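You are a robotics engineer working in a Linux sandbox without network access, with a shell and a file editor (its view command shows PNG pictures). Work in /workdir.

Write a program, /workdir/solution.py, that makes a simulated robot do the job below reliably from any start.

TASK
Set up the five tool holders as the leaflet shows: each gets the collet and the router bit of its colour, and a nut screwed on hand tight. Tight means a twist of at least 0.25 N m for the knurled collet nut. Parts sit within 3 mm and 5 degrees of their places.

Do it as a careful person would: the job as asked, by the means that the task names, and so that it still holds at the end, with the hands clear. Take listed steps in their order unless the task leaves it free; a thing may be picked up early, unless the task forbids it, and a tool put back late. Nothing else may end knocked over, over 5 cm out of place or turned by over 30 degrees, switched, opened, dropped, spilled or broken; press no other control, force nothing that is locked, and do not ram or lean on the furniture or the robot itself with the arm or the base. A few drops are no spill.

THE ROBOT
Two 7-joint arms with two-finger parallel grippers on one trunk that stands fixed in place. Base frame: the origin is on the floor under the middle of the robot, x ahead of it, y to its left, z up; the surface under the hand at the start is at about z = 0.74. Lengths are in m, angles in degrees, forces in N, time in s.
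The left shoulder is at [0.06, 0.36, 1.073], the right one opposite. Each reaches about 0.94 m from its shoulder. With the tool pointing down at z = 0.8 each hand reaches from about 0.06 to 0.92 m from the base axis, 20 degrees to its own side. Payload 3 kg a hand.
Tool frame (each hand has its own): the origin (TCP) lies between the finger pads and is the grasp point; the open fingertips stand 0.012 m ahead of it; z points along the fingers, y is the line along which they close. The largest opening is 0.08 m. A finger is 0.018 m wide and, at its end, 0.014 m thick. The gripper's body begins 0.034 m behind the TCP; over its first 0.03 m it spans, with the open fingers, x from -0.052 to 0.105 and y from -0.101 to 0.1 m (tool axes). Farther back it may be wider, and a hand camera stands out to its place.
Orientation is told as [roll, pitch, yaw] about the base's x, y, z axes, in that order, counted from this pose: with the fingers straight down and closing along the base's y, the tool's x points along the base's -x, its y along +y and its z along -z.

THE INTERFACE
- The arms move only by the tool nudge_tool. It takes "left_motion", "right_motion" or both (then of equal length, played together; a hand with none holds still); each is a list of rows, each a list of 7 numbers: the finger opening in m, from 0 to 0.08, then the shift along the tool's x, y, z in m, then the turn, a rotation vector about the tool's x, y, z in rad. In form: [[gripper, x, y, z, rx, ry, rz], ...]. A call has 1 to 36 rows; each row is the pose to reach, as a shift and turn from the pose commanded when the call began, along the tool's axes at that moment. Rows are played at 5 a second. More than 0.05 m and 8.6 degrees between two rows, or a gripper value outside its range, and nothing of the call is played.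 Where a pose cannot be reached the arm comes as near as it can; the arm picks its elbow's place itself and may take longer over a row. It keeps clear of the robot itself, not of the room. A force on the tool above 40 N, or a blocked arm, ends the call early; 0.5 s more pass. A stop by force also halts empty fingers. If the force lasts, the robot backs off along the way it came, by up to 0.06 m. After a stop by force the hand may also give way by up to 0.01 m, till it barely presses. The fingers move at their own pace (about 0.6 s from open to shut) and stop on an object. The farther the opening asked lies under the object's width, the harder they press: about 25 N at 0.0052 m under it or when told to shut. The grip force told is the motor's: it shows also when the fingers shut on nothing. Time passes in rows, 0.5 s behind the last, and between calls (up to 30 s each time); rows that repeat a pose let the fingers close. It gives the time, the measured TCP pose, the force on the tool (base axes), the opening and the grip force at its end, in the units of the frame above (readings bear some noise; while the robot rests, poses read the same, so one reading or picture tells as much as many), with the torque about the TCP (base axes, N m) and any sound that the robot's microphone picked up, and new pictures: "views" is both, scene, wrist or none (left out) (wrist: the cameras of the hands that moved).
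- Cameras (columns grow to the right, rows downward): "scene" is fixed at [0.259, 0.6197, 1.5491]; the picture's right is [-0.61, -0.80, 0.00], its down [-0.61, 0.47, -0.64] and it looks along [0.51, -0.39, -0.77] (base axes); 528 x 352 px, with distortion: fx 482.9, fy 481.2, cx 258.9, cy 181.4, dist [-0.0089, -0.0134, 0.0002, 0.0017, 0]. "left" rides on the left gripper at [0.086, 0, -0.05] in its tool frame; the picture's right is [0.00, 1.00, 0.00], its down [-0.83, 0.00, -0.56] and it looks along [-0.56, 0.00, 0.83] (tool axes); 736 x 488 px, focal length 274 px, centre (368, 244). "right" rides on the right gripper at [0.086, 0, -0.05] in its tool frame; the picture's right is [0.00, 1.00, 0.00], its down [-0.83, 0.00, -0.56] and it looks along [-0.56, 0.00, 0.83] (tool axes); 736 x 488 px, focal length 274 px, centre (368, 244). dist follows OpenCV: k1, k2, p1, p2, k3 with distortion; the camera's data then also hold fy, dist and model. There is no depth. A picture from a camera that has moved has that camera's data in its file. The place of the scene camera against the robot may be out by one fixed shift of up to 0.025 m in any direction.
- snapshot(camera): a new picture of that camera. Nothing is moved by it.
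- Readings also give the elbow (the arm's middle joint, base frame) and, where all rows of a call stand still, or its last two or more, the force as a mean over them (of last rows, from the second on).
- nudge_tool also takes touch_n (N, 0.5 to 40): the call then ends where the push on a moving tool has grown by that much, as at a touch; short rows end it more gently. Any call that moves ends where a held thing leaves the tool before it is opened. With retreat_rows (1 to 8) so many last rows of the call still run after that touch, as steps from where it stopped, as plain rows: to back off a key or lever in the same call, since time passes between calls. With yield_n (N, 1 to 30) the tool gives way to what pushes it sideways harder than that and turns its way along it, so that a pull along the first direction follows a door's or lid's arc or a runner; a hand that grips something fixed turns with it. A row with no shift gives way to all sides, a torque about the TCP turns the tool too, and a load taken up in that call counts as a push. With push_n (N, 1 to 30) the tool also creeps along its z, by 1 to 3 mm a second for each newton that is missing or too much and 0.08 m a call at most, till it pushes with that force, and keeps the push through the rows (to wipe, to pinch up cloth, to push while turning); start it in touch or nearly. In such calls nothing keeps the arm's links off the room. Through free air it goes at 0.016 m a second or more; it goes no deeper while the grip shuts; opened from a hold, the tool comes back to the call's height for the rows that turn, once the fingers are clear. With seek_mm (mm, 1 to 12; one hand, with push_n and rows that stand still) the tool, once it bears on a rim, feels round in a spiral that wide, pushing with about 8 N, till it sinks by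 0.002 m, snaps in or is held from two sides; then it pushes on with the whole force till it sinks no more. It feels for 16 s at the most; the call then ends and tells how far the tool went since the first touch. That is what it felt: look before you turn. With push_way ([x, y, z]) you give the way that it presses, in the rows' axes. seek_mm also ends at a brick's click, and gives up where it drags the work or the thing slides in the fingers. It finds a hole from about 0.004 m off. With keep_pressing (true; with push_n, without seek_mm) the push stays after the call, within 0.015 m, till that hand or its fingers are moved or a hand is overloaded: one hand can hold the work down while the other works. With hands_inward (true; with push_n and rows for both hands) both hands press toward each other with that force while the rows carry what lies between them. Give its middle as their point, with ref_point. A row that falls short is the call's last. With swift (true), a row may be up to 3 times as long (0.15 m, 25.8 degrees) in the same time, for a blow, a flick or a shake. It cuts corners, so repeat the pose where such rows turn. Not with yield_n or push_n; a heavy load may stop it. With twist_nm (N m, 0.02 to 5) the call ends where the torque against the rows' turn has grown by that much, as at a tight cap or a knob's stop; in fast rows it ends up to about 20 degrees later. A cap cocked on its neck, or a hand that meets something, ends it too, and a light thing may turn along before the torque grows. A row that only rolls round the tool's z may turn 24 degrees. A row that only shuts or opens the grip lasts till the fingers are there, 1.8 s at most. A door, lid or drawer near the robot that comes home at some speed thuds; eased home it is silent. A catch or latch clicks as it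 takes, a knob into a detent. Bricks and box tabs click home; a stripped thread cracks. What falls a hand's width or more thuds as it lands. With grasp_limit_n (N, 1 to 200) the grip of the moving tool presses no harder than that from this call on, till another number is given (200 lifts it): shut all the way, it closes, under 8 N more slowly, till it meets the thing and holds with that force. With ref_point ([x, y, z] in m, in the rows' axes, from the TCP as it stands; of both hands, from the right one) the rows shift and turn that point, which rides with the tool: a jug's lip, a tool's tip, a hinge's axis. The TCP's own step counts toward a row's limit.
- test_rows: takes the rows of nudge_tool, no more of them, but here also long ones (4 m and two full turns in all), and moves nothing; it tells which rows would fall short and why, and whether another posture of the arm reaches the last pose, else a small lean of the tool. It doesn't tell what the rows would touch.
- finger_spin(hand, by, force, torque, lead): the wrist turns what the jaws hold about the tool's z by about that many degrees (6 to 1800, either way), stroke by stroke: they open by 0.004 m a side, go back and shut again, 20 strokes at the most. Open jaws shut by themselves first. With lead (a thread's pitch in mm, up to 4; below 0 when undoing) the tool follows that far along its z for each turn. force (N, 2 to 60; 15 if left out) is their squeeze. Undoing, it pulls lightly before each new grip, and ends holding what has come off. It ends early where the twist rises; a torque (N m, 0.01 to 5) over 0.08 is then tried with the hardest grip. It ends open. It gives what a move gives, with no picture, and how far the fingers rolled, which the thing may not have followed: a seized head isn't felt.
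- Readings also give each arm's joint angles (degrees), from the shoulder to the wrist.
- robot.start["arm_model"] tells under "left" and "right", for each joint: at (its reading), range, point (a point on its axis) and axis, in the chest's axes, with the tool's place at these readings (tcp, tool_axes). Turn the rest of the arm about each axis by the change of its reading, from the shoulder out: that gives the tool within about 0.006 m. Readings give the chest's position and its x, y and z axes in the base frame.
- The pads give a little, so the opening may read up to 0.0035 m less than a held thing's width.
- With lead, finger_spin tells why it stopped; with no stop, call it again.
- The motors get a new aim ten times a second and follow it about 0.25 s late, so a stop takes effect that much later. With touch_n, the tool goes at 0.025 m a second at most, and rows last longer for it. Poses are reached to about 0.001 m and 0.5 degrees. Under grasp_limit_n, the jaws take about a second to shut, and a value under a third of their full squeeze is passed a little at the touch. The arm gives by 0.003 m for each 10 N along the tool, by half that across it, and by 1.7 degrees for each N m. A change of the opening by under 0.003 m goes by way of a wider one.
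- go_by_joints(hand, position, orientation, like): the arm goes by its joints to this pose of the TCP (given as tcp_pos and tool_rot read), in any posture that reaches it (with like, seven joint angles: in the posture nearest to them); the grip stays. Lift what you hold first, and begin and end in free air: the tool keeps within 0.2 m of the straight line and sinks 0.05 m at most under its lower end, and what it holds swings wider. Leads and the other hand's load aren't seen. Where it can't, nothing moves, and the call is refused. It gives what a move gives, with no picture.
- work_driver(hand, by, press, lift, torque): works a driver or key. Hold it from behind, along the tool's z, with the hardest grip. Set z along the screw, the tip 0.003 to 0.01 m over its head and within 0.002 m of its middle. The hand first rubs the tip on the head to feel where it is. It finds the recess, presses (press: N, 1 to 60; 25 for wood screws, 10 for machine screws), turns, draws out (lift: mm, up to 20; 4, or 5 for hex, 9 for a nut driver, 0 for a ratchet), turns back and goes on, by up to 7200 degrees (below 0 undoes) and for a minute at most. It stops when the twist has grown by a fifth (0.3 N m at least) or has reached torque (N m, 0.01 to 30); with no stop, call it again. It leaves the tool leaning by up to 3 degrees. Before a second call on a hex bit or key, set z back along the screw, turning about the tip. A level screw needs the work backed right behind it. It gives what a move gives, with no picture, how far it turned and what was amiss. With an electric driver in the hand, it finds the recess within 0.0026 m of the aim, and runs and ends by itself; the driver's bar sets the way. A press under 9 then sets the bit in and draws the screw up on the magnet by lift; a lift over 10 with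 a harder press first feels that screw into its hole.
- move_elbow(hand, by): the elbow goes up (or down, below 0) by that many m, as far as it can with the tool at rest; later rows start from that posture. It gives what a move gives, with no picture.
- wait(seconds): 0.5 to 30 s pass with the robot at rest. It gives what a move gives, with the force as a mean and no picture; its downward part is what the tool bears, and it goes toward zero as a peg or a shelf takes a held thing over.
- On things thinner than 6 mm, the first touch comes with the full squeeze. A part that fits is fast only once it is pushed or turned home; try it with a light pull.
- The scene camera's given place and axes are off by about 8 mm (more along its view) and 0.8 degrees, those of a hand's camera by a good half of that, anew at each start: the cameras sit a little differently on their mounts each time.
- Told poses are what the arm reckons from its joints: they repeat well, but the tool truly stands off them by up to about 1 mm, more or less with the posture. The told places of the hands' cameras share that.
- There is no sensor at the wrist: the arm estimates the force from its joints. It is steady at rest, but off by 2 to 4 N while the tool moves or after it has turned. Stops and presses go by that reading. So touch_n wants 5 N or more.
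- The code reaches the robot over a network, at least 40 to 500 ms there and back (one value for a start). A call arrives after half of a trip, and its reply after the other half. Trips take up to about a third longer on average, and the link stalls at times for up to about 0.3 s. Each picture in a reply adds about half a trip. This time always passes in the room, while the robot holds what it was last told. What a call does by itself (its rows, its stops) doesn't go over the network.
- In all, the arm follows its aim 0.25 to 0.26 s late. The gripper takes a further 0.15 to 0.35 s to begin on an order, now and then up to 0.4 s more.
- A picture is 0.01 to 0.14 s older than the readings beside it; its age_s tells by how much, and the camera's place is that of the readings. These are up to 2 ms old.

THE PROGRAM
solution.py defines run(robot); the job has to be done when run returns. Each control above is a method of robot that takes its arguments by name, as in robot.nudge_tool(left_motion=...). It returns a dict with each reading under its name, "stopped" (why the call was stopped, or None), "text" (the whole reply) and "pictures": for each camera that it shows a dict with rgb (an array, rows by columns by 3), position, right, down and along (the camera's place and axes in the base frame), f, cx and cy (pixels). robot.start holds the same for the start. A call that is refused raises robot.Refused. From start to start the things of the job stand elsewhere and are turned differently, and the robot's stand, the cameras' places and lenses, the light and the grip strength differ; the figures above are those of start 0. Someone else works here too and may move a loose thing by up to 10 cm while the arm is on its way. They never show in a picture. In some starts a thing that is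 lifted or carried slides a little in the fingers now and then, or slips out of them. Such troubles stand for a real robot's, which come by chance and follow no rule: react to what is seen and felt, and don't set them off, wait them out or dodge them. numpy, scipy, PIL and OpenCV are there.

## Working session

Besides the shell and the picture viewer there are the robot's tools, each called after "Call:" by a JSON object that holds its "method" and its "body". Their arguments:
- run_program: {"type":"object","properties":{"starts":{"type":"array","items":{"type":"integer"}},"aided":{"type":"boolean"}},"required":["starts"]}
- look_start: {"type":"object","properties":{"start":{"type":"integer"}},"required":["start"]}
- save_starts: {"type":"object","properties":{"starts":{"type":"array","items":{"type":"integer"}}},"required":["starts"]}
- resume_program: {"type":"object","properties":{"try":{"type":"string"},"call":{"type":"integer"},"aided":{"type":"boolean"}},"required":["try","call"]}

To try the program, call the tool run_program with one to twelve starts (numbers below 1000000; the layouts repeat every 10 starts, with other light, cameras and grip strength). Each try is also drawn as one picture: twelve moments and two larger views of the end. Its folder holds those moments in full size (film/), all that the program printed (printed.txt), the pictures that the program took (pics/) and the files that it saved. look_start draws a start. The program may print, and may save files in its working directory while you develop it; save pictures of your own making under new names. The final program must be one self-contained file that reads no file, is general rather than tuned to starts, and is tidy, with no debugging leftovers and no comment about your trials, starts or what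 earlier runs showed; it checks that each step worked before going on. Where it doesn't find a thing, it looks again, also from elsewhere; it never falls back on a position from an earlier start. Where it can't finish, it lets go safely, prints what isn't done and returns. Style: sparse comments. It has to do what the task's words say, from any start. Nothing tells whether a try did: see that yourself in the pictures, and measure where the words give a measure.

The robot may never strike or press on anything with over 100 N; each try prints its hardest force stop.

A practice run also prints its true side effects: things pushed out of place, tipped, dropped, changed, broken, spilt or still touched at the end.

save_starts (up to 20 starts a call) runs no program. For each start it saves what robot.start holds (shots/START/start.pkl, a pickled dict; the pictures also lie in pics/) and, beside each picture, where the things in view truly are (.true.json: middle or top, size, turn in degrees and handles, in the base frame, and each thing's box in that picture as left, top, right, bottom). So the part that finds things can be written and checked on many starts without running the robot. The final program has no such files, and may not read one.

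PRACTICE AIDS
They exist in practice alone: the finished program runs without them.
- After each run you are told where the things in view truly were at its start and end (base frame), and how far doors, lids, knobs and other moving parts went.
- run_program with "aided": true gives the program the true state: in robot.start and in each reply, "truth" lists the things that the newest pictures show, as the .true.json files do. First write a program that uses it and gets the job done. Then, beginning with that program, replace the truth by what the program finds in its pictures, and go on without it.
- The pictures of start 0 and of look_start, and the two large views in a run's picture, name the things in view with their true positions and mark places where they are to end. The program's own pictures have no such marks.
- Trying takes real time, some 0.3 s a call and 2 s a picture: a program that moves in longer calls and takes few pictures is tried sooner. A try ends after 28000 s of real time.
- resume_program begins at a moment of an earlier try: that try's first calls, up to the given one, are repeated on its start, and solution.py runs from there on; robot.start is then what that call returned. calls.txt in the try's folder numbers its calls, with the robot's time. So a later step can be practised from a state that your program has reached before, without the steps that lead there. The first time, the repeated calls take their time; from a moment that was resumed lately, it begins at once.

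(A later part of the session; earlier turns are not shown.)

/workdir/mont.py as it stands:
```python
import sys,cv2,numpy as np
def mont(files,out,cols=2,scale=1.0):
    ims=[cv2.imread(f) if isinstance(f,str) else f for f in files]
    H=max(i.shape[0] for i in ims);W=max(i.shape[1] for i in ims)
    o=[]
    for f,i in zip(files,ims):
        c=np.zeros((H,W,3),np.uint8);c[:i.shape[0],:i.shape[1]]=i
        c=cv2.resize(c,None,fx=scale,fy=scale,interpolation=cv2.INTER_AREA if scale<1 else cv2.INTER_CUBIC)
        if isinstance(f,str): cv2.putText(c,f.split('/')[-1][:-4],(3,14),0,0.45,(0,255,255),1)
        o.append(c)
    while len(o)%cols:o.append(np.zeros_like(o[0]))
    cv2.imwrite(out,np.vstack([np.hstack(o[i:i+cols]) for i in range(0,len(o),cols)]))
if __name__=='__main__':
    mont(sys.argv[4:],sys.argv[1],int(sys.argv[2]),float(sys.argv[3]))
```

```bash
cd /workdir && ls && cat src/a_head.py src/b_things.py
```

```text
base.py
cal.pkl
cal0.py
cal004.pkl
cal016.pkl
dev.py
exp_arm.py
geo.py
mont.py
pics
runs
shots
solution.py
src
start0
t1.py
t10.py
t11.py
t12.py
t13.py
t14.py
t2.py
t3.py
t4.py
t5.py
t6.py
t7.py
t8.py
t9.py
tab.py
v
"""Sets up five tool holders: a collet, then a router bit, then a nut for each."""
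from collections import namedtuple
from copy import copy
from functools import cached_property, lru_cache
from itertools import combinations, product

import cv2
import numpy as np
from scipy import ndimage
from scipy.optimize import least_squares, minimize
from scipy.spatial.transform import Rotation

TABLE = 0.74
X, Y, UP = np.eye(3)
Pose = namedtuple('Pose', 'p R')


class Trouble(Exception):
    """A step did not work out."""


# Geometry

def unit(v):
    return v / (np.linalg.norm(v, axis=-1, keepdims=True) + 1e-12)


def turn(vector):
    return cv2.Rodrigues(np.array(vector, float))[0]


def about(axis, degrees):
    return turn(np.radians(degrees) * axis)


def angle(a, b):
    return np.degrees(np.arccos(np.clip(a @ b, -1, 1)))


def swing(a, b):
    """Rotation vector of the shortest turn from direction a to direction b."""
    return unit(np.cross(a, b)) * np.radians(angle(a, b))


def basis(axis):
    """Frame with z along the axis and a level y."""
    y = unit(np.cross(axis, X if abs(axis[2]) > 0.999 else UP))
    return np.column_stack([np.cross(y, axis), y, axis])


def hand_frame(yaw=0.0, lean=(0, 0, 0)):
    return turn(lean) @ about(UP, yaw) @ np.diag([-1.0, 1.0, -1.0])


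def shifted(pose, by):
    return Pose(pose.p + by, pose.R)


class Box:
    def __init__(self, centre, half, R=np.eye(3)):
        self.centre, self.half, self.R = np.array(centre, float), np.array(half, float), R
        self.size = np.linalg.norm(half)

    def distance(self, points):
        q = abs((points - self.centre) @ self.R) - self.half
        return np.linalg.norm(np.maximum(q, 0), axis=-1) + np.minimum(q.max(-1), 0)

    def surface(self, spacing=1.0):
        counts = (2 * self.half / spacing).astype(int) + 2
        grid = np.array(list(product(*(np.linspace(-1, 1, n) for n in counts))))
        return self.centre + (grid[abs(grid).max(1) == 1] * self.half) @ self.R.T


def hand_boxes(opening):
    """The fingers, then the body, the camera and the wrist, in the tool frame."""
    y = opening / 2
    spans = [[(-.009, .009), (s * y, s * (y + thick)), z] for s in (1, -1)
             for thick, z in ((.014, (-.004, .012)), (.02, (-.018, -.004)), (.026, (-.034, -.018)))]
    spans += [[(-.018, .018), (-.101, .101), (-.05, -.034)], [(-.026, .026), (-.102, .102), (-.07, -.05)],
              [(-.032, .032), (-.104, .104), (-.105, -.07)], [(-.052, -.028), (-.016, .016), (-.082, -.042)],
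              [(.078, .108), (-.016, .016), (-.08, -.046)], [(.03, .09), (-.014, .014), (-.102, -.072)],
              [(-.046, .046), (-.088, .088), (-.15, -.105)], [(-.052, .052), (-.052, .052), (-.27, -.15)]]
    return [Box(np.mean(s, 1), np.ptp(s, axis=1) / 2) for s in spans]


# The parts, as stacks of convex sections: (finish, [(height, radius), ...]) in mm

HUES = {'red': 3, 'yellow': 46, 'blue': 220, 'green': 122, 'orange': 22}
SHANKS = {'red': 4, 'yellow': 5, 'blue': 6, 'green': 7, 'orange': 8}
CUTTERS = {'red': [(10, 6), (45, 6)], 'yellow': [(11, 7), (39, 7), (43, 5), (45, 2)],
           'blue': [(14, 9.3), (27, 9.3), (45, 1)], 'green': [(11, 6.7), (45, 10)],
           'orange': [(11, 10), (45, 10)]}
PITCH, BAND = 0.082, TABLE + 0.071
CIRCLE = np.array([about(UP, a) @ X for a in range(0, 360, 15)])


def sections_of(kind, colour):
    if kind == 'nut':
        return [('black', [(-13, 24.8), (8, 24.8), (13, 22.5)])]
    if kind == 'collet':
        return [('steel', [(-20, 11), (7, 15)]), (colour, [(7, 15.5), (17, 15.5), (20, 13)])]
    if kind == 'holder':
        return [('black', [(-25, 26), (-10, 26)]), (colour, [(-9, 20), (9, 20)]), ('steel', [(9, 20), (28, 20)])]
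    cutter = CUTTERS[colour]
    return [('steel', [(-45, SHANKS[colour]), (cutter[0][0], SHANKS[colour])]), (colour, cutter)]


class Part:
    """A solid of revolution; its axis points to the end that belongs on top."""

    def __init__(self, kind, colour, centre, axis=UP):
        self.kind, self.colour, self.centre, self.axis = kind, colour, np.array(centre, float), axis
        self.sections = [(finish, np.array(rings) / 1000) for finish, rings in sections_of(kind, colour)]
        self.profile = np.vstack([rings for _, rings in self.sections])
        self.bottom, self.top = self.profile[[0, -1], 0]
        self.radius = self.profile[:, 1].max()
        self.size = np.linalg.norm(self.profile, axis=1).max()
        self.head = dict(self.sections)[colour][[0, -1], 0].mean()
        self.shape = np.vstack([r * CIRCLE + h * UP for h, r in self.profile])
        self.holder = None

    def __str__(self):
        return f'{self.colour} {self.kind}'

    def at(self, height):
        return self.centre + height * self.axis

    def posed(self, centre, axis):
        twin = copy(self)
        twin.centre, twin.axis = centre, axis
        return twin

    def points(self):
        return self.centre + self.shape @ basis(self.axis).T

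    def lowest(self):
        return self.points()[:, 2].min()

    def tilt(self):
        return angle(self.axis, UP)

    def distance(self, points):
        d = points - self.centre
        h = d @ self.axis
        side = np.sqrt(np.maximum((d * d).sum(-1) - h * h, 0)) - np.interp(h, *self.profile.T)
        end = np.maximum(h - self.top, self.bottom - h)
        return np.hypot(np.maximum(side, 0), np.maximum(end, 0)) + np.minimum(np.maximum(side, end), 0)


def distance_to(solids, points, far=0.03):
    """Distance of each point to the nearest solid, capped at far."""
    flat = points.reshape(-1, 3)
    low, high = flat.min(0), flat.max(0)
    nearest = np.full(points.shape[:-1], far)
    for solid in solids:
        if np.linalg.norm(solid.centre - np.clip(solid.centre, low, high)) < solid.size + far:
            nearest = np.minimum(nearest, solid.distance(points))
    return nearest
```

```bash
cd /workdir && cat src/c_view.py src/d_find.py
```

```text
# Pictures

FINISHES = [*HUES, 'black', 'wood', 'paper', 'mat']
PAD_EDGES = [([.0088, .043, .0098], [.0088, .048, .0098]), ([.0088, .0493, .007], [.0088, .0493, -.003])]


def ramp(value, zero, one):
    return np.clip((value - zero) / (one - zero), 0, 1)


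def sample(image, pixels, border=0, mode=cv2.INTER_LINEAR):
    return cv2.remap(image, np.clip(pixels, -9, 9999).astype(np.float32), None, mode, borderValue=border)


def likeness(rgb, finish):
    """How much each pixel looks like a finish, for colours scaled to the mat's brightness."""
    hue, sat, value = cv2.split(cv2.cvtColor(rgb, cv2.COLOR_RGB2HSV))
    green = (rgb[..., 1] - (rgb[..., 0] + rgb[..., 2]) / 2) / (value + 0.05)
    off = abs((hue - HUES.get(finish, 35) + 180) % 360 - 180)
    if finish == 'green':
        return ramp(off, 40, 25) * ramp(sat, .27, .43) * ramp(value, .25, .45)
    if finish == 'blue':
        return ramp(off, 40, 20) * ramp(sat, .3, .52) * ramp(value, .2, .4)
    if finish == 'red':
        return ramp(abs((hue + 185) % 360 - 180), 21, 16) * ramp(sat, .3, .55) * ramp(value, .2, .4)
    if finish in HUES:
        floor = .38 + .14 * ramp(abs(hue - 35), 9, 5)
        return ramp(off, 14, 9) * ramp(sat, floor, floor + .2) * ramp(value, .25, .5)
    if finish == 'wood':
        return ramp(off, 12, 8) * ramp(sat, .18, .28) * ramp(sat, .72, .6)
    if finish == 'mat':
        return ramp(green, .04, .1) * ramp(sat, .45, .33) * ramp(value, .3, .45)
    grey = ramp(green, .1, .04) * ramp(sat, .38, .24)
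    if finish == 'black':
        return np.maximum(ramp(value, .58, .34) * ramp(sat * value, .25, .15), grey * ramp(value, 1.2, .85))
    if finish == 'paper':
        return grey * ramp(value, 1.0, 1.4)
    return grey * ramp(value, .3, .6)


class View:
    """A hand camera's picture with the pose it was taken from."""

    def __init__(self, picture, pose, opening):
        self.picture, self.pose, self.opening = picture, pose, opening
        self.rgb, self.f = picture['rgb'], picture['f']
        self.middle = np.array([picture['cx'], picture['cy']]) - 0.5
        self.white = np.ones(3)
        self.place(np.zeros(6))

    def place(self, mount):
        axes = np.column_stack([self.picture[k] for k in ('right', 'down', 'along')])
        self.origin = self.picture['position'] + self.pose.R @ mount[:3]
        self.axes = axes @ turn(mount[3:])

    def project(self, points):
        q = (points - self.origin) @ self.axes
        return q[..., :2] / np.maximum(q[..., 2:], 1e-3) * self.f + self.middle

    def project_tool(self, points):
        return self.project(self.pose.p + points @ self.pose.R.T)

    def rays(self, pixels):
        return np.c_[(pixels - self.middle) / self.f, np.ones(len(pixels))] @ self.axes.T

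    def unhidden(self, margin=5):
        """Mask of the pixels that the hand itself does not cover."""
        mask = np.ones(self.rgb.shape[:2], np.uint8)
        for box in hand_boxes(self.opening)[:7]:
            corners = np.clip(self.project_tool(box.surface()), -3000, 3000)
            cv2.fillConvexPoly(mask, cv2.convexHull(corners.astype(np.int32)), 0)
        return cv2.erode(mask, np.ones((2 * margin + 1,) * 2))

    @cached_property
    def mask(self):
        return self.unhidden()

    def sees(self, points):
        return sample(self.mask, self.project(points).reshape(1, -1, 2))[0] > 0

    @cached_property
    def scale(self):
        """Factors that take out the colour cast and bring the mat to a brightness of 1."""
        small = (self.rgb[::6, ::6] / self.white / 85).astype(np.float32)
        mat = small[likeness(small, 'mat') > 0.5, 1]
        return (1 / (self.white * 85 * (np.median(mat) if len(mat) > 200 else 1))).astype(np.float32)

    def colours(self, pixels):
        return sample(self.rgb, pixels) * self.scale

    @cached_property
    def labels(self):
        """Per pixel: 0 if hidden, 1 if nothing known, else 2 + the index of its finish."""
        rgb = cv2.GaussianBlur(self.rgb * self.scale, (0, 0), 0.6)
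        labels = np.ones_like(self.mask)
        for i, finish in reversed(list(enumerate(FINISHES))):
            labels[likeness(rgb, finish) > 0.5] = 2 + i
        return labels * self.mask


def matched_features(views):
    sift = cv2.SIFT_create(2500, contrastThreshold=0.012, enable_precise_upscale=True)
    found = []
    for view in views:
        keys, codes = sift.detectAndCompute(cv2.cvtColor(view.rgb, cv2.COLOR_RGB2GRAY), view.unhidden(35))
        if len(keys) > 10:
            found.append((view, np.array([k.pt for k in keys]), np.sqrt(codes / (codes.sum(1)[:, None] + 1))))
    for (a, at_a, codes_a), (b, at_b, codes_b) in combinations(found, 2):
        pairs = [(m.queryIdx, m.trainIdx) for m, n in cv2.BFMatcher().knnMatch(codes_a, codes_b, k=2)
                 if m.distance < 0.75 * n.distance]
        if len(pairs) >= 8:
            i, j = np.transpose(pairs)
            close = abs(epipolar_error(a, b, at_a[i], at_b[j])) < 15
            yield a, b, at_a[i][close], at_b[j][close]


def epipolar_error(a, b, pixels_a, pixels_b):
    rays_a, rays_b, baseline = a.rays(pixels_a), b.rays(pixels_b), b.origin - a.origin
    plane_a, plane_b = np.cross(baseline, rays_b), np.cross(baseline, rays_a)
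    slope = np.c_[plane_a @ a.axes[:, :2], plane_b @ b.axes[:, :2]]
    return a.f * (rays_a * plane_a).sum(1) / np.linalg.norm(slope, axis=1)


def pad_marks(views):
    """Edges of the black finger pads, as (point on the tool, normal in the picture, offset along it)."""
    brightest = np.log(np.sort([v.rgb.max(2) for v in views], 0)[-4:].mean(0) + 5).astype(np.float32)
    steps = np.arange(-14, 14, 0.1)
    for side, (a, b) in product((1, -1), PAD_EDGES):
        edge = np.linspace(a, b, 15) * [1, side, 1]
        line = views[0].project_tool(edge)
        normal = unit((line[-1] - line[0])[::-1] * [1, -1])
        normal *= -np.sign(normal[1])
        profile = sample(brightest, line[:, None] + steps[:, None] * normal).mean(0)
        rise = np.gradient(cv2.GaussianBlur(profile[None], (0, 0), 8)[0])
        yield edge[7], normal, line[7] @ normal + steps[rise.argmax()]


def calibrate(views):
    """The camera's true seat on the hand, from matches between views and from the pads; and its white."""
    pairs, marks = list(matched_features(views)), []
    spread = np.repeat([0.004, 0.008], 3)

    def errors(mount):
        for view in views:
            view.place(mount)
        pads = [np.mean([v.project_tool(p) for v in views], 0) @ n - offset for p, n, offset in marks]
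        return np.concatenate([*(epipolar_error(*p) for p in pairs), np.repeat(pads, 12), 0.3 * mount / spread])

    mount = np.zeros(6)
    for stage in range(2):
        for width in (4, 1.5, 0.5):
            mount = least_squares(errors, mount, loss='cauchy', f_scale=width, x_scale=spread).x
        agreeing = (abs(errors(mount)) < 1).sum()
        marks = list(pad_marks(views))
    finger = np.array(list(product([.0105], [-.055, -.053, .053, .055], [-.018, -.016, -.014])))
    white = np.mean([sample(v.rgb, v.project_tool(finger)[None])[0] for v in views], (0, 1))
    return mount, white / white.mean(), agreeing


# Fitting a part's pose

class Patch:
    """What one view shows around a point, redrawn as by a camera aimed at that point."""

    def __init__(self, view, point, part, solids, pixel):
        self.origin, self.axes = view.origin, basis(unit(point - view.origin))
        away = np.linalg.norm(point - view.origin)
        self.half = int((part.size + abs(part.head) + 0.012) / pixel)
        self.f, self.weight = away / pixel, pixel ** 2 / away
        n = 2 * self.half + 1

        def rays(count):
            u, v = np.meshgrid(*[(np.arange(count) + 0.5) * n / count - 0.5 - self.half] * 2)
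            return np.dstack([u / self.f, v / self.f, np.ones_like(u)]) @ self.axes.T

        pixels = view.project(self.origin + rays(n))
        depths = away - np.arange(0.008, min(0.15, away), 0.006)
        gaps = distance_to(solids, self.origin + rays(32)[..., None, :] * depths[:, None], 0.008).min(-1)
        self.open = (cv2.resize(gaps, (n, n)) > 0.0015) & (sample(view.mask, pixels) > 0)
        rgb = view.colours(pixels)
        self.own = likeness(rgb, part.colour) * self.open
        self.gains = [(2 * self.own - 1 if finish == part.colour else
                       0.5 * likeness(rgb, finish) - 0.2 - 0.3 * self.own) * self.open
                      for finish, _ in part.sections]

    def outline(self, points):
        q = (points - self.origin) @ self.axes
        return cv2.convexHull(np.rint((q[:, :2] / q[:, 2:] * self.f + self.half) * 16).astype(np.int32))

    def draw(self, part, points):
        """Masks of the part's sections as this view would see them."""
        drawing = np.zeros(self.own.shape, np.uint8)
        ends = np.cumsum([0] + [len(CIRCLE) * len(rings) for _, rings in part.sections])
        order = range(len(part.sections))
        for i in order if (self.origin - part.at(part.head)) @ part.axis > 0 else reversed(order):
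            cv2.fillConvexPoly(drawing, self.outline(points[ends[i]:ends[i + 1]]), i + 1, shift=4)
        return [(drawing == i + 1).view(np.uint8) for i in order]


class Fit:
    """Compares poses of a part with what several views show near a point."""

    def __init__(self, part, point, views, solids, pixel=0.0006):
        self.patches = [Patch(view, point, part, solids, pixel) for view in views]

    def score(self, part):
        points = part.points()
        return sum(patch.weight * cv2.mean(gain, mask)[0] * cv2.countNonZero(mask)
                   for patch in self.patches for gain, mask in zip(patch.gains, patch.draw(part, points)))

    def quality(self, part):
        """Share of the part's outline that has its colour, less the share of a rim around it that has."""
        points, k = part.points(), [finish for finish, _ in part.sections].index(part.colour)
        sums = np.zeros((2, 2))
        for patch in self.patches:
            inside = patch.draw(part, points)[k]
            rim = cv2.dilate(inside, np.ones((15, 15))) - cv2.dilate(inside, np.ones((5, 5)))
            sums += [[(patch.own * m).sum(), (patch.open * m).sum() + 40] for m in (inside, rim)]
        return sums[0, 0] / sums[0, 1] - sums[1, 0] / sums[1, 1]

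    def refine(self, part, freedom, step=0.002, rounds=300, cost=lambda part: 0):
        """Best pose nearby; the freedoms are x, y, z and two tilts, in that order."""
        head, sideways = part.at(part.head), basis(part.axis)[:, :2]

        def pose(x):
            x = np.r_[x, np.zeros(5 - freedom)] * step
            axis = unit(part.axis + sideways @ x[3:] * 60)
            return part.posed(head + x[:3] - part.head * axis, axis)

        simplex = np.vstack([np.full(freedom, -0.4), np.eye(freedom)])
        return pose(minimize(lambda x: cost(pose(x)) - self.score(pose(x)), simplex[0], method='Nelder-Mead',
                             options=dict(initial_simplex=simplex, xatol=0.04, fatol=1, maxfev=rounds)).x)


def best_views(views, point, count):
    """Near and steep views of a point, from directions that differ."""
    usable = [v for v in views if v.sees(point + 0.012 * CIRCLE[::6]).all() and unit(v.origin - point)[2] > 0.5]
    chosen = []

    def cost(view):
        way = view.origin - point
        apart = min([angle(unit(way), unit(c.origin - point)) for c in chosen] + [40])
        return np.linalg.norm(way) / unit(way)[2] ** 0.5 * (2 - apart / 40)

    while usable and len(chosen) < count:
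        chosen.append(min(usable, key=cost))
        usable.remove(chosen[-1])
    return chosen


def shows_cavity(nut, views):
    """Whether the face of a nut that the axis points to is its hollow one."""
    ring = CIRCLE @ basis(nut.axis).T
    ratios = []
    for view in views:
        facing = unit(view.origin - nut.centre) @ nut.axis
        circles = nut.at(np.sign(facing) * nut.top) + ring * np.array([.015, .017, .021])[:, None, None]
        if abs(facing) > 0.4 and view.sees(circles).all():
            grey = view.colours(view.project(circles)).mean(-1)
            ratios.append(np.sign(facing) * (np.percentile(grey[:2], 30) / np.percentile(grey[2], 60) - 0.75))
    return sum(ratios) < 0


def directions(step):
    for tilt in range(0, 181, step):
        for heading in np.linspace(0, 360, int(360 / step * np.sin(np.radians(tilt))) + 1, endpoint=False):
            yield about(UP, heading) @ about(Y, tilt) @ UP


def fit_part(part, point, views, solids):
    """Pose of a part whose coloured section is near a point, however it lies; with its score and quality."""
    fit = Fit(part, point, views, solids)
    rough = Fit(part, point, views, solids, pixel=0.0012)
    worth = 1e-4 * sum(1 / np.linalg.norm(view.origin - point) for view in views)

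    def sunk(pose):
        points = pose.points()[::3]
        depth = max(TABLE - points[:, 2].min(), -distance_to(walls, points, 0).min())
        return worth * max(0, depth - 0.002) / 0.005

    walls = [s for s in solids if getattr(s, 'fixed', False)]
    value = lambda pose, judge=fit: judge.score(pose) - sunk(pose)
    upright = fit.refine(part.posed(point - part.head * UP, UP), 3)
    head = (point + upright.at(part.head)) / 2
    guesses = sorted((part.posed(head - part.head * a, a) for a in directions(22)), key=lambda g: -value(g, rough))
    starts = []
    for guess in guesses:
        if len(starts) < 2 and all(abs(guess.axis @ s.axis) < 0.75 for s in starts):
            starts.append(guess)
    best = max((rough.refine(s, 5, 0.003, 100, sunk) for s in starts), key=value)
    flipped = best.posed(best.at(2 * part.head), -best.axis)
    best = fit.refine(max(best, rough.refine(flipped, 5, 0.003, 100, sunk), key=value), 5, cost=sunk)
    if value(upright) > value(best) * (0.96 if abs(best.axis[2]) > 0.97 else 0.99):
        best = upright
    if part.kind == 'nut' and shows_cavity(best, views):
        best = fit.refine(best.posed(best.centre, -best.axis), 3 if best is upright else 5)
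    return best, value(best) / worth, fit.quality(best)


# Finding things

class Votes:
    """For a grid of points over the table, the share of views in which each has each finish."""
    STEP = 0.004

    def __init__(self, views, low=(0.44, -0.7), high=(1.04, 0.9)):
        self.low = np.r_[low[:2], TABLE]
        self.shape = (*np.rint((high[:2] - self.low[:2]) / self.STEP).astype(int), 40)
        self.level = level = self.point(np.moveaxis(np.indices((*self.shape[:2], 1)), 0, -1)[:, :, 0])
        counts = np.zeros((len(FINISHES) + 1, *self.shape), np.uint16)
        for view in views:
            way = view.origin - level
            weight = (ramp(unit(way)[..., 2], 0.4, 0.8) * 7 / np.linalg.norm(way, axis=-1)).astype(np.uint8)
            lens = np.array([[view.f, 0, view.middle[0]], [0, view.f, view.middle[1]], UP]) @ view.axes.T
            labels = np.dstack([cv2.warpPerspective(
                view.labels, lens @ np.c_[self.STEP * Y, self.STEP * X, self.point((0, 0, k)) - view.origin],
                self.shape[1::-1], flags=cv2.INTER_NEAREST | cv2.WARP_INVERSE_MAP) for k in range(self.shape[2])])
            for i, count in enumerate(counts):
                count += (labels == i + 1) * weight[..., None]
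        self.share = dict(zip(FINISHES, counts[1:] / np.maximum(counts.sum(0), 40).astype(np.float32)))

    def point(self, index):
        return self.low + self.STEP * np.asarray(index)

    def layer(self, finish, height):
        return self.share[finish][..., round((height - TABLE) / self.STEP)]

    def peaks(self, finish, solids, least=0.3):
        """Places outside the known solids where views agree on a finish, the clearest first."""
        share = self.share[finish].copy()
        where = np.argwhere(share > 0.15)
        if len(where):
            share[tuple(where[distance_to(solids, self.point(where), 0.01) < 0.005].T)] = 0
        width, apart = ((9, 9, 5), 9) if finish == 'black' else (3, 13)
        share = ndimage.uniform_filter(share ** 2, width, mode='constant')
        share = ndimage.gaussian_filter(share, 0.8, mode='constant') ** 0.5
        tops = np.argwhere((share == ndimage.maximum_filter(share, apart)) & (share > least))
        return [(self.point(t), share[tuple(t)]) for t in sorted(tops, key=lambda t: -share[tuple(t)])]


def find_mat(votes):
    """Outline of the table."""
    _, regions, stats, _ = cv2.connectedComponentsWithStats(np.uint8(votes.layer('mat', TABLE) > 0.6))
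    if len(stats) < 2:
        raise Trouble('the table is not in sight')
    cells = np.argwhere(regions == 1 + stats[1:, cv2.CC_STAT_AREA].argmax())
    middle, sides, heading = cv2.minAreaRect(np.float32(cells))
    return Box(votes.point((*middle, 0)), np.r_[votes.STEP * np.array(sides) / 2, 1], about(UP, heading))


def find_rack(votes, views):
    """The five holders, told by their coloured bands, and the boxes of the rack under them."""
    bands = {c: cv2.GaussianBlur(votes.layer(c, BAND), (0, 0), 2.5) for c in HUES}
    coloured = np.log(np.clip(sum(bands.values()) - 0.5 * votes.layer('mat', TABLE), 0.01, 0.3) / 0.01)
    steps, rows = np.arange(-2, 3)[:, None] * PITCH, []
    for heading in range(50, 131, 2):
        along = about(UP, heading) @ X
        total = sum(ndimage.shift(coloured, -s[:2] / votes.STEP, order=1) for s in steps * along)
        total = cv2.GaussianBlur(total, (0, 0), 2)
        rows.append((total.max(), heading, np.unravel_index(total.argmax(), total.shape)))
    _, heading, cell = max(rows)
    holders = []
    for step in steps * (about(UP, heading) @ X):
        index = tuple(np.clip(np.rint(cell + step[:2] / votes.STEP), 0, np.array(total.shape) - 1).astype(int))
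        point = np.r_[votes.point((*index, 0))[:2], BAND]
        holder = Part('holder', max(HUES, key=lambda c: bands[c][index]), point)
        holders.append(Fit(holder, point, best_views(views, point, 8), []).refine(holder, 2))
    centres = np.array([h.centre for h in holders])
    middle, along = centres.mean(0), unit((steps * centres).sum(0) * [1, 1, 0])
    if len({h.colour for h in holders}) < 5 or abs(centres - middle - steps * along).max() > 0.004:
        raise Trouble('the five holders are not in sight')
    R = np.c_[np.cross(along, UP), along, UP]
    foot = np.r_[middle[:2], TABLE]
    return ([h.posed(middle + s * along, UP) for h, s in zip(holders, steps)],
            [Box(foot, (.033, .209, .046), R), Box(foot, (.036, .225, .005), R)])


def regions_of(votes, mask, least):
    count, regions, stats, _ = cv2.connectedComponentsWithStats(np.uint8(mask))
    return [regions == i for i in range(1, count) if stats[i, cv2.CC_STAT_AREA] * votes.STEP ** 2 > least]


def find_blocks(votes, free):
    """Boxes around the wooden things; each ends at the height where views begin to see past it."""
    wood = (votes.share['wood'] > 0.25) & (votes.share['mat'] < 0.12)
    wood = ndimage.binary_opening(ndimage.binary_closing(wood, np.ones((5, 5, 1))), np.ones((3, 3, 1)))
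    for region in regions_of(votes, wood[..., 3] & free, 0.001):
        areas = wood[region].mean(0)
        DEBUG(areas[:14].round(2)) if region.sum()>500 else 0
        top = np.flatnonzero(areas > 0.85).max()
        middle, sides, heading = cv2.minAreaRect(np.float32(np.argwhere(region)))
        yield Box(votes.point((*middle, 0)), votes.STEP * np.r_[np.array(sides) / 2, top], about(UP, heading))


def find_leaflets(votes, free):
    """Boxes that lean back from the lower edge of each standing leaflet."""
    paper = ndimage.binary_closing(free & (votes.layer('paper', TABLE) > 0.4), np.ones((3, 3)))
    for region in regions_of(votes, ndimage.binary_opening(paper, np.ones((5, 5))), 0.003):
        columns = np.flatnonzero(region.any(0))
        edge = np.float32(np.c_[region.argmax(0)[columns], columns])
        dx, dy, x, y = cv2.fitLine(edge, cv2.DIST_L1, 0, 0.01, 0.01).ravel()
        along = np.array([dx, dy, 0]) * np.sign(dy)
        span = (edge - (x, y)) @ along[:2] * votes.STEP
        R = about(along, 33) @ np.c_[np.cross(along, UP), along, UP]
        half = np.array([0.06, np.ptp(span) / 2 + 0.004, 0.17])
        yield Box(votes.point((x, y, 0)) + R @ [half[0] - 0.002, (span.min() + span.max()) / 2, half[2]], half, R)
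```

```bash
cd /workdir && cat dev.py exp_arm.py t11.py t12.py
```

```text
import glob,pickle,time,sys
for f in sorted(glob.glob('/workdir/src/[a-d]_*.py')): exec(compile(open(f).read(),f,'exec'))
from mont import mont
np.set_printoptions(precision=4, suppress=True, linewidth=160)
def load(path):
    out=[]
    for v in pickle.load(open(path,'rb')):
        w=View(v,Pose(v['p'],v['R']),v['w']); w.hand,w.tag,w.truth=v['hand'],v['tag'],v['truth']; out.append(w)
    return out
def loadcal(s):
    V=load(f'runs/016_start{s}/log.pkl'); C=pickle.load(open('cal.pkl','rb'))
    for v in V: v.place(C[s,v.hand,'s1'][0]); v.white=C[s,v.hand,'s1'][1]
    return V
STARTS=(20,21,22,23,25,28,29)
DEBUG=print
FREE=3
def overlay(v,solids):
    im=cv2.resize(v.rgb[...,::-1],None,fx=2,fy=2,interpolation=cv2.INTER_CUBIC)
    P=lambda p:np.clip((v.project(p)+.5)*2-.5,-5000,5000).round().astype(np.int32)
    for s in solids:
        if isinstance(s,Box):
            c=s.surface(); c[:,2]=np.maximum(c[:,2],TABLE); u=P(c)
            for i in range(8):
                for b in (1,2,4):
                    if not i&b and ((c[[i,i|b]]-v.origin)@v.axes[:,2]>.02).all(): cv2.line(im,u[i],u[i|b],(255,255,0),1)
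        else:
            pts=s.points();e=np.cumsum([0]+[24*len(r) for _,r in s.sections])
            if ((pts-v.origin)@v.axes[:,2]>.02).all():
                for a,b in zip(e,e[1:]): cv2.polylines(im,[cv2.convexHull(P(pts[a:b]))],True,(255,0,255),1)
                cv2.polylines(im,[P(pts[-24:])],True,(255,255,255),1)
    return im
def truths(V):
    T={}
    for v in V:
        for t in v.truth: T[t['name'],tuple(t['centre'])]=t
    return list(T.values())

import pickle
np.set_printoptions(precision=4, suppress=True, linewidth=160)
LOG=open('log.txt','w')
def note(*a): print(*a,file=LOG,flush=True)
def extra(r): return [l[:200] for l in r['text'].split('\n') if not l.startswith(('left_','right_','chest','clock','left joints','right joints'))]
VIEWS=[]
class Arm:
    def __init__(self, robot, name):
        self.robot, self.name = robot, name
        self.side = 1 if name == 'left' else -1
        self.shoulder = np.array([0.06, 0.36 * self.side, 1.073])
        self.read(robot.start)
        self.grip = self.width if robot.start[name+'_finger_force']<5 else 0
    def read(self, reply):
        get = lambda key: np.array(reply[f'{self.name}_{key}'], float)
        R = Rotation.from_euler('xyz', get('tool_rot'), degrees=True).as_matrix() @ hand_frame()
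        self.pose = Pose(get('tcp_pos'), R)
        self.force, self.width, self.joints = get('force'), float(get('width')), get('joint angles')
        self.torque = get('wrist_torque')
        self.reply = reply
    def split(self, pose):
        lean = swing(-UP, pose.R[:, 2])
        y = turn(-lean) @ pose.R[:, 1]
        out = pose.p - self.shoulder
        middle = np.degrees(np.arctan2(out[1], out[0])) - 45 * self.side
        yaw = middle + (np.degrees(np.arctan2(-y[0], y[1])) - middle + 180) % 360 - 180
        return np.r_[pose.p, lean, yaw]
    def between(self, a, b, step=0.04):
        u, v = self.split(a), self.split(b)
        d = v - u
        n = max(np.linalg.norm(d[:3]) / step, (np.degrees(np.linalg.norm(d[3:6])) + abs(d[6])) / 7.5)
        return [Pose(w[:3], hand_frame(w[6], w[3:6])) for w in np.linspace(u, v, int(n) + 2)[1:]]
    def rows(self, poses):
        p, R = self.pose
        return [[self.grip, *map(float, R.T @ (q.p - p)), *map(float, Rotation.from_matrix(R.T @ q.R).as_rotvec())] for q in poses]
    def play(self, poses, **kw):
        for i in range(0, len(poses), 36):
            r = self.robot.nudge_tool(**{self.name + '_motion': self.rows(poses[i:i + 36])}, **kw)
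            self.read(r)
            note(self.name[0], 'to', poses[-1].p, 'at', self.pose.p, r[self.name + '_tool_rot'], 'w', self.width, 'F', self.force, 'T', self.torque, r['clock'], extra(r))
            if r['stopped']: break
        return r
    def move(self, p=None, R=None, step=0.04, hold=0, grip=None, **kw):
        if grip is not None: self.grip = grip
        t = Pose(self.pose.p if p is None else np.array(p, float), self.pose.R if R is None else R)
        return self.play(self.between(self.pose, t, step) + [t] * hold, **kw)
    def shot(s, tag=''):
        r = s.robot.snapshot(camera=s.name)
        v = dict(r['pictures'][s.name]); v.update(p=s.pose.p.copy(), R=s.pose.R.copy(), w=s.width, hand=s.name, tag=tag, truth=r.get('truth'), q=s.joints)
        VIEWS.append(v)
        return v
def near(v,p,name=''):
    c=[t for t in v['truth'] if (t['name']==name or (name!='collet' and name in t['name'])) and 'block' not in t['name']]
    if not c: return None
    t=min(c,key=lambda t:np.linalg.norm(np.array(t['centre'])-p)); return t['centre'],t['tilt'],t['yaw']
def save(): pickle.dump(VIEWS,open('log.pkl','wb'))
F0=hand_frame()
from dev import *
S={}
for s in STARTS:
  for tag in ('s1','s2'):
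    V=[v for v in loadcal(s) if v.tag==tag]
    t=time.time(); [v.labels for v in V]; t0=time.time(); W=Votes(V); t1=time.time(); mat=find_mat(W); H,rack=find_rack(W,V); t2=time.time()
    print(s,H[2].centre,rack[0].R[0,1].round(4),round(t0-t,1),round(t1-t0,1),round(t2-t1,1))
    on=mat.distance(W.level)<-.01
    B=list(find_blocks(W,on))
    for b in B:
        if b.half[:2].min()>.018 and tag=='s1': print('  ',b.centre,b.half*[2,2,1],np.degrees(np.arctan2(b.R[1,0],b.R[0,0])).round(1))
    L=list(find_leaflets(W,on&(rack[0].distance(W.level)>.04)))
    pk={c:[(p,q) for p,q in W.peaks(c,H+rack+B+L) if mat.distance(p)<0] for c in [*HUES,'black']}
    S[s,tag]=(mat,H,rack,B,L,pk)
pickle.dump(S,open('scene.pkl','wb'))
from dev import *
RACK={0:(.72,.16),1:(.72,.11),2:(.72,.11),3:(.77,.16),5:(.72,.21),8:(.72,.01),9:(.72,.21)}
ims=[]
for s in STARTS:
    V=[v for v in loadcal(s) if v.tag=='s1']
    out=[]
    for k in range(-2,3):
        p=np.array([*RACK[s%10],.839])+[0,k*.082,0]
        g=np.arange(-60,61)*.0005
        P=p+g[:,None,None]*X+g[None,:,None]*Y
        vs=best_views(V,p,10)
        st=np.array([v.colours(v.project(P)) for v in vs])
        m=np.log(st.mean(-1)+.3).mean(0)
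        ims.append(cv2.cvtColor(np.uint8(np.clip((np.exp(m)-.3)*85,0,255)),8))
        r=np.hypot(*np.meshgrid(g,g))[14:-14,14:-14]
        ker=np.exp(-((r-.018)/.0016)**2); k2=np.exp(-((r-.018)/.0035)**2); ker=ker/ker.sum()-k2/k2.sum()
        R=cv2.matchTemplate(m.astype(np.float32),ker.astype(np.float32),cv2.TM_CCORR)
        i=np.unravel_index(R.argmax(),R.shape); out.append(((np.array(i)-14)*.5).tolist()+[round(float(R.max()),2)])
    print(s,out)
mont(ims,'v/a.png',10,1.2)
```

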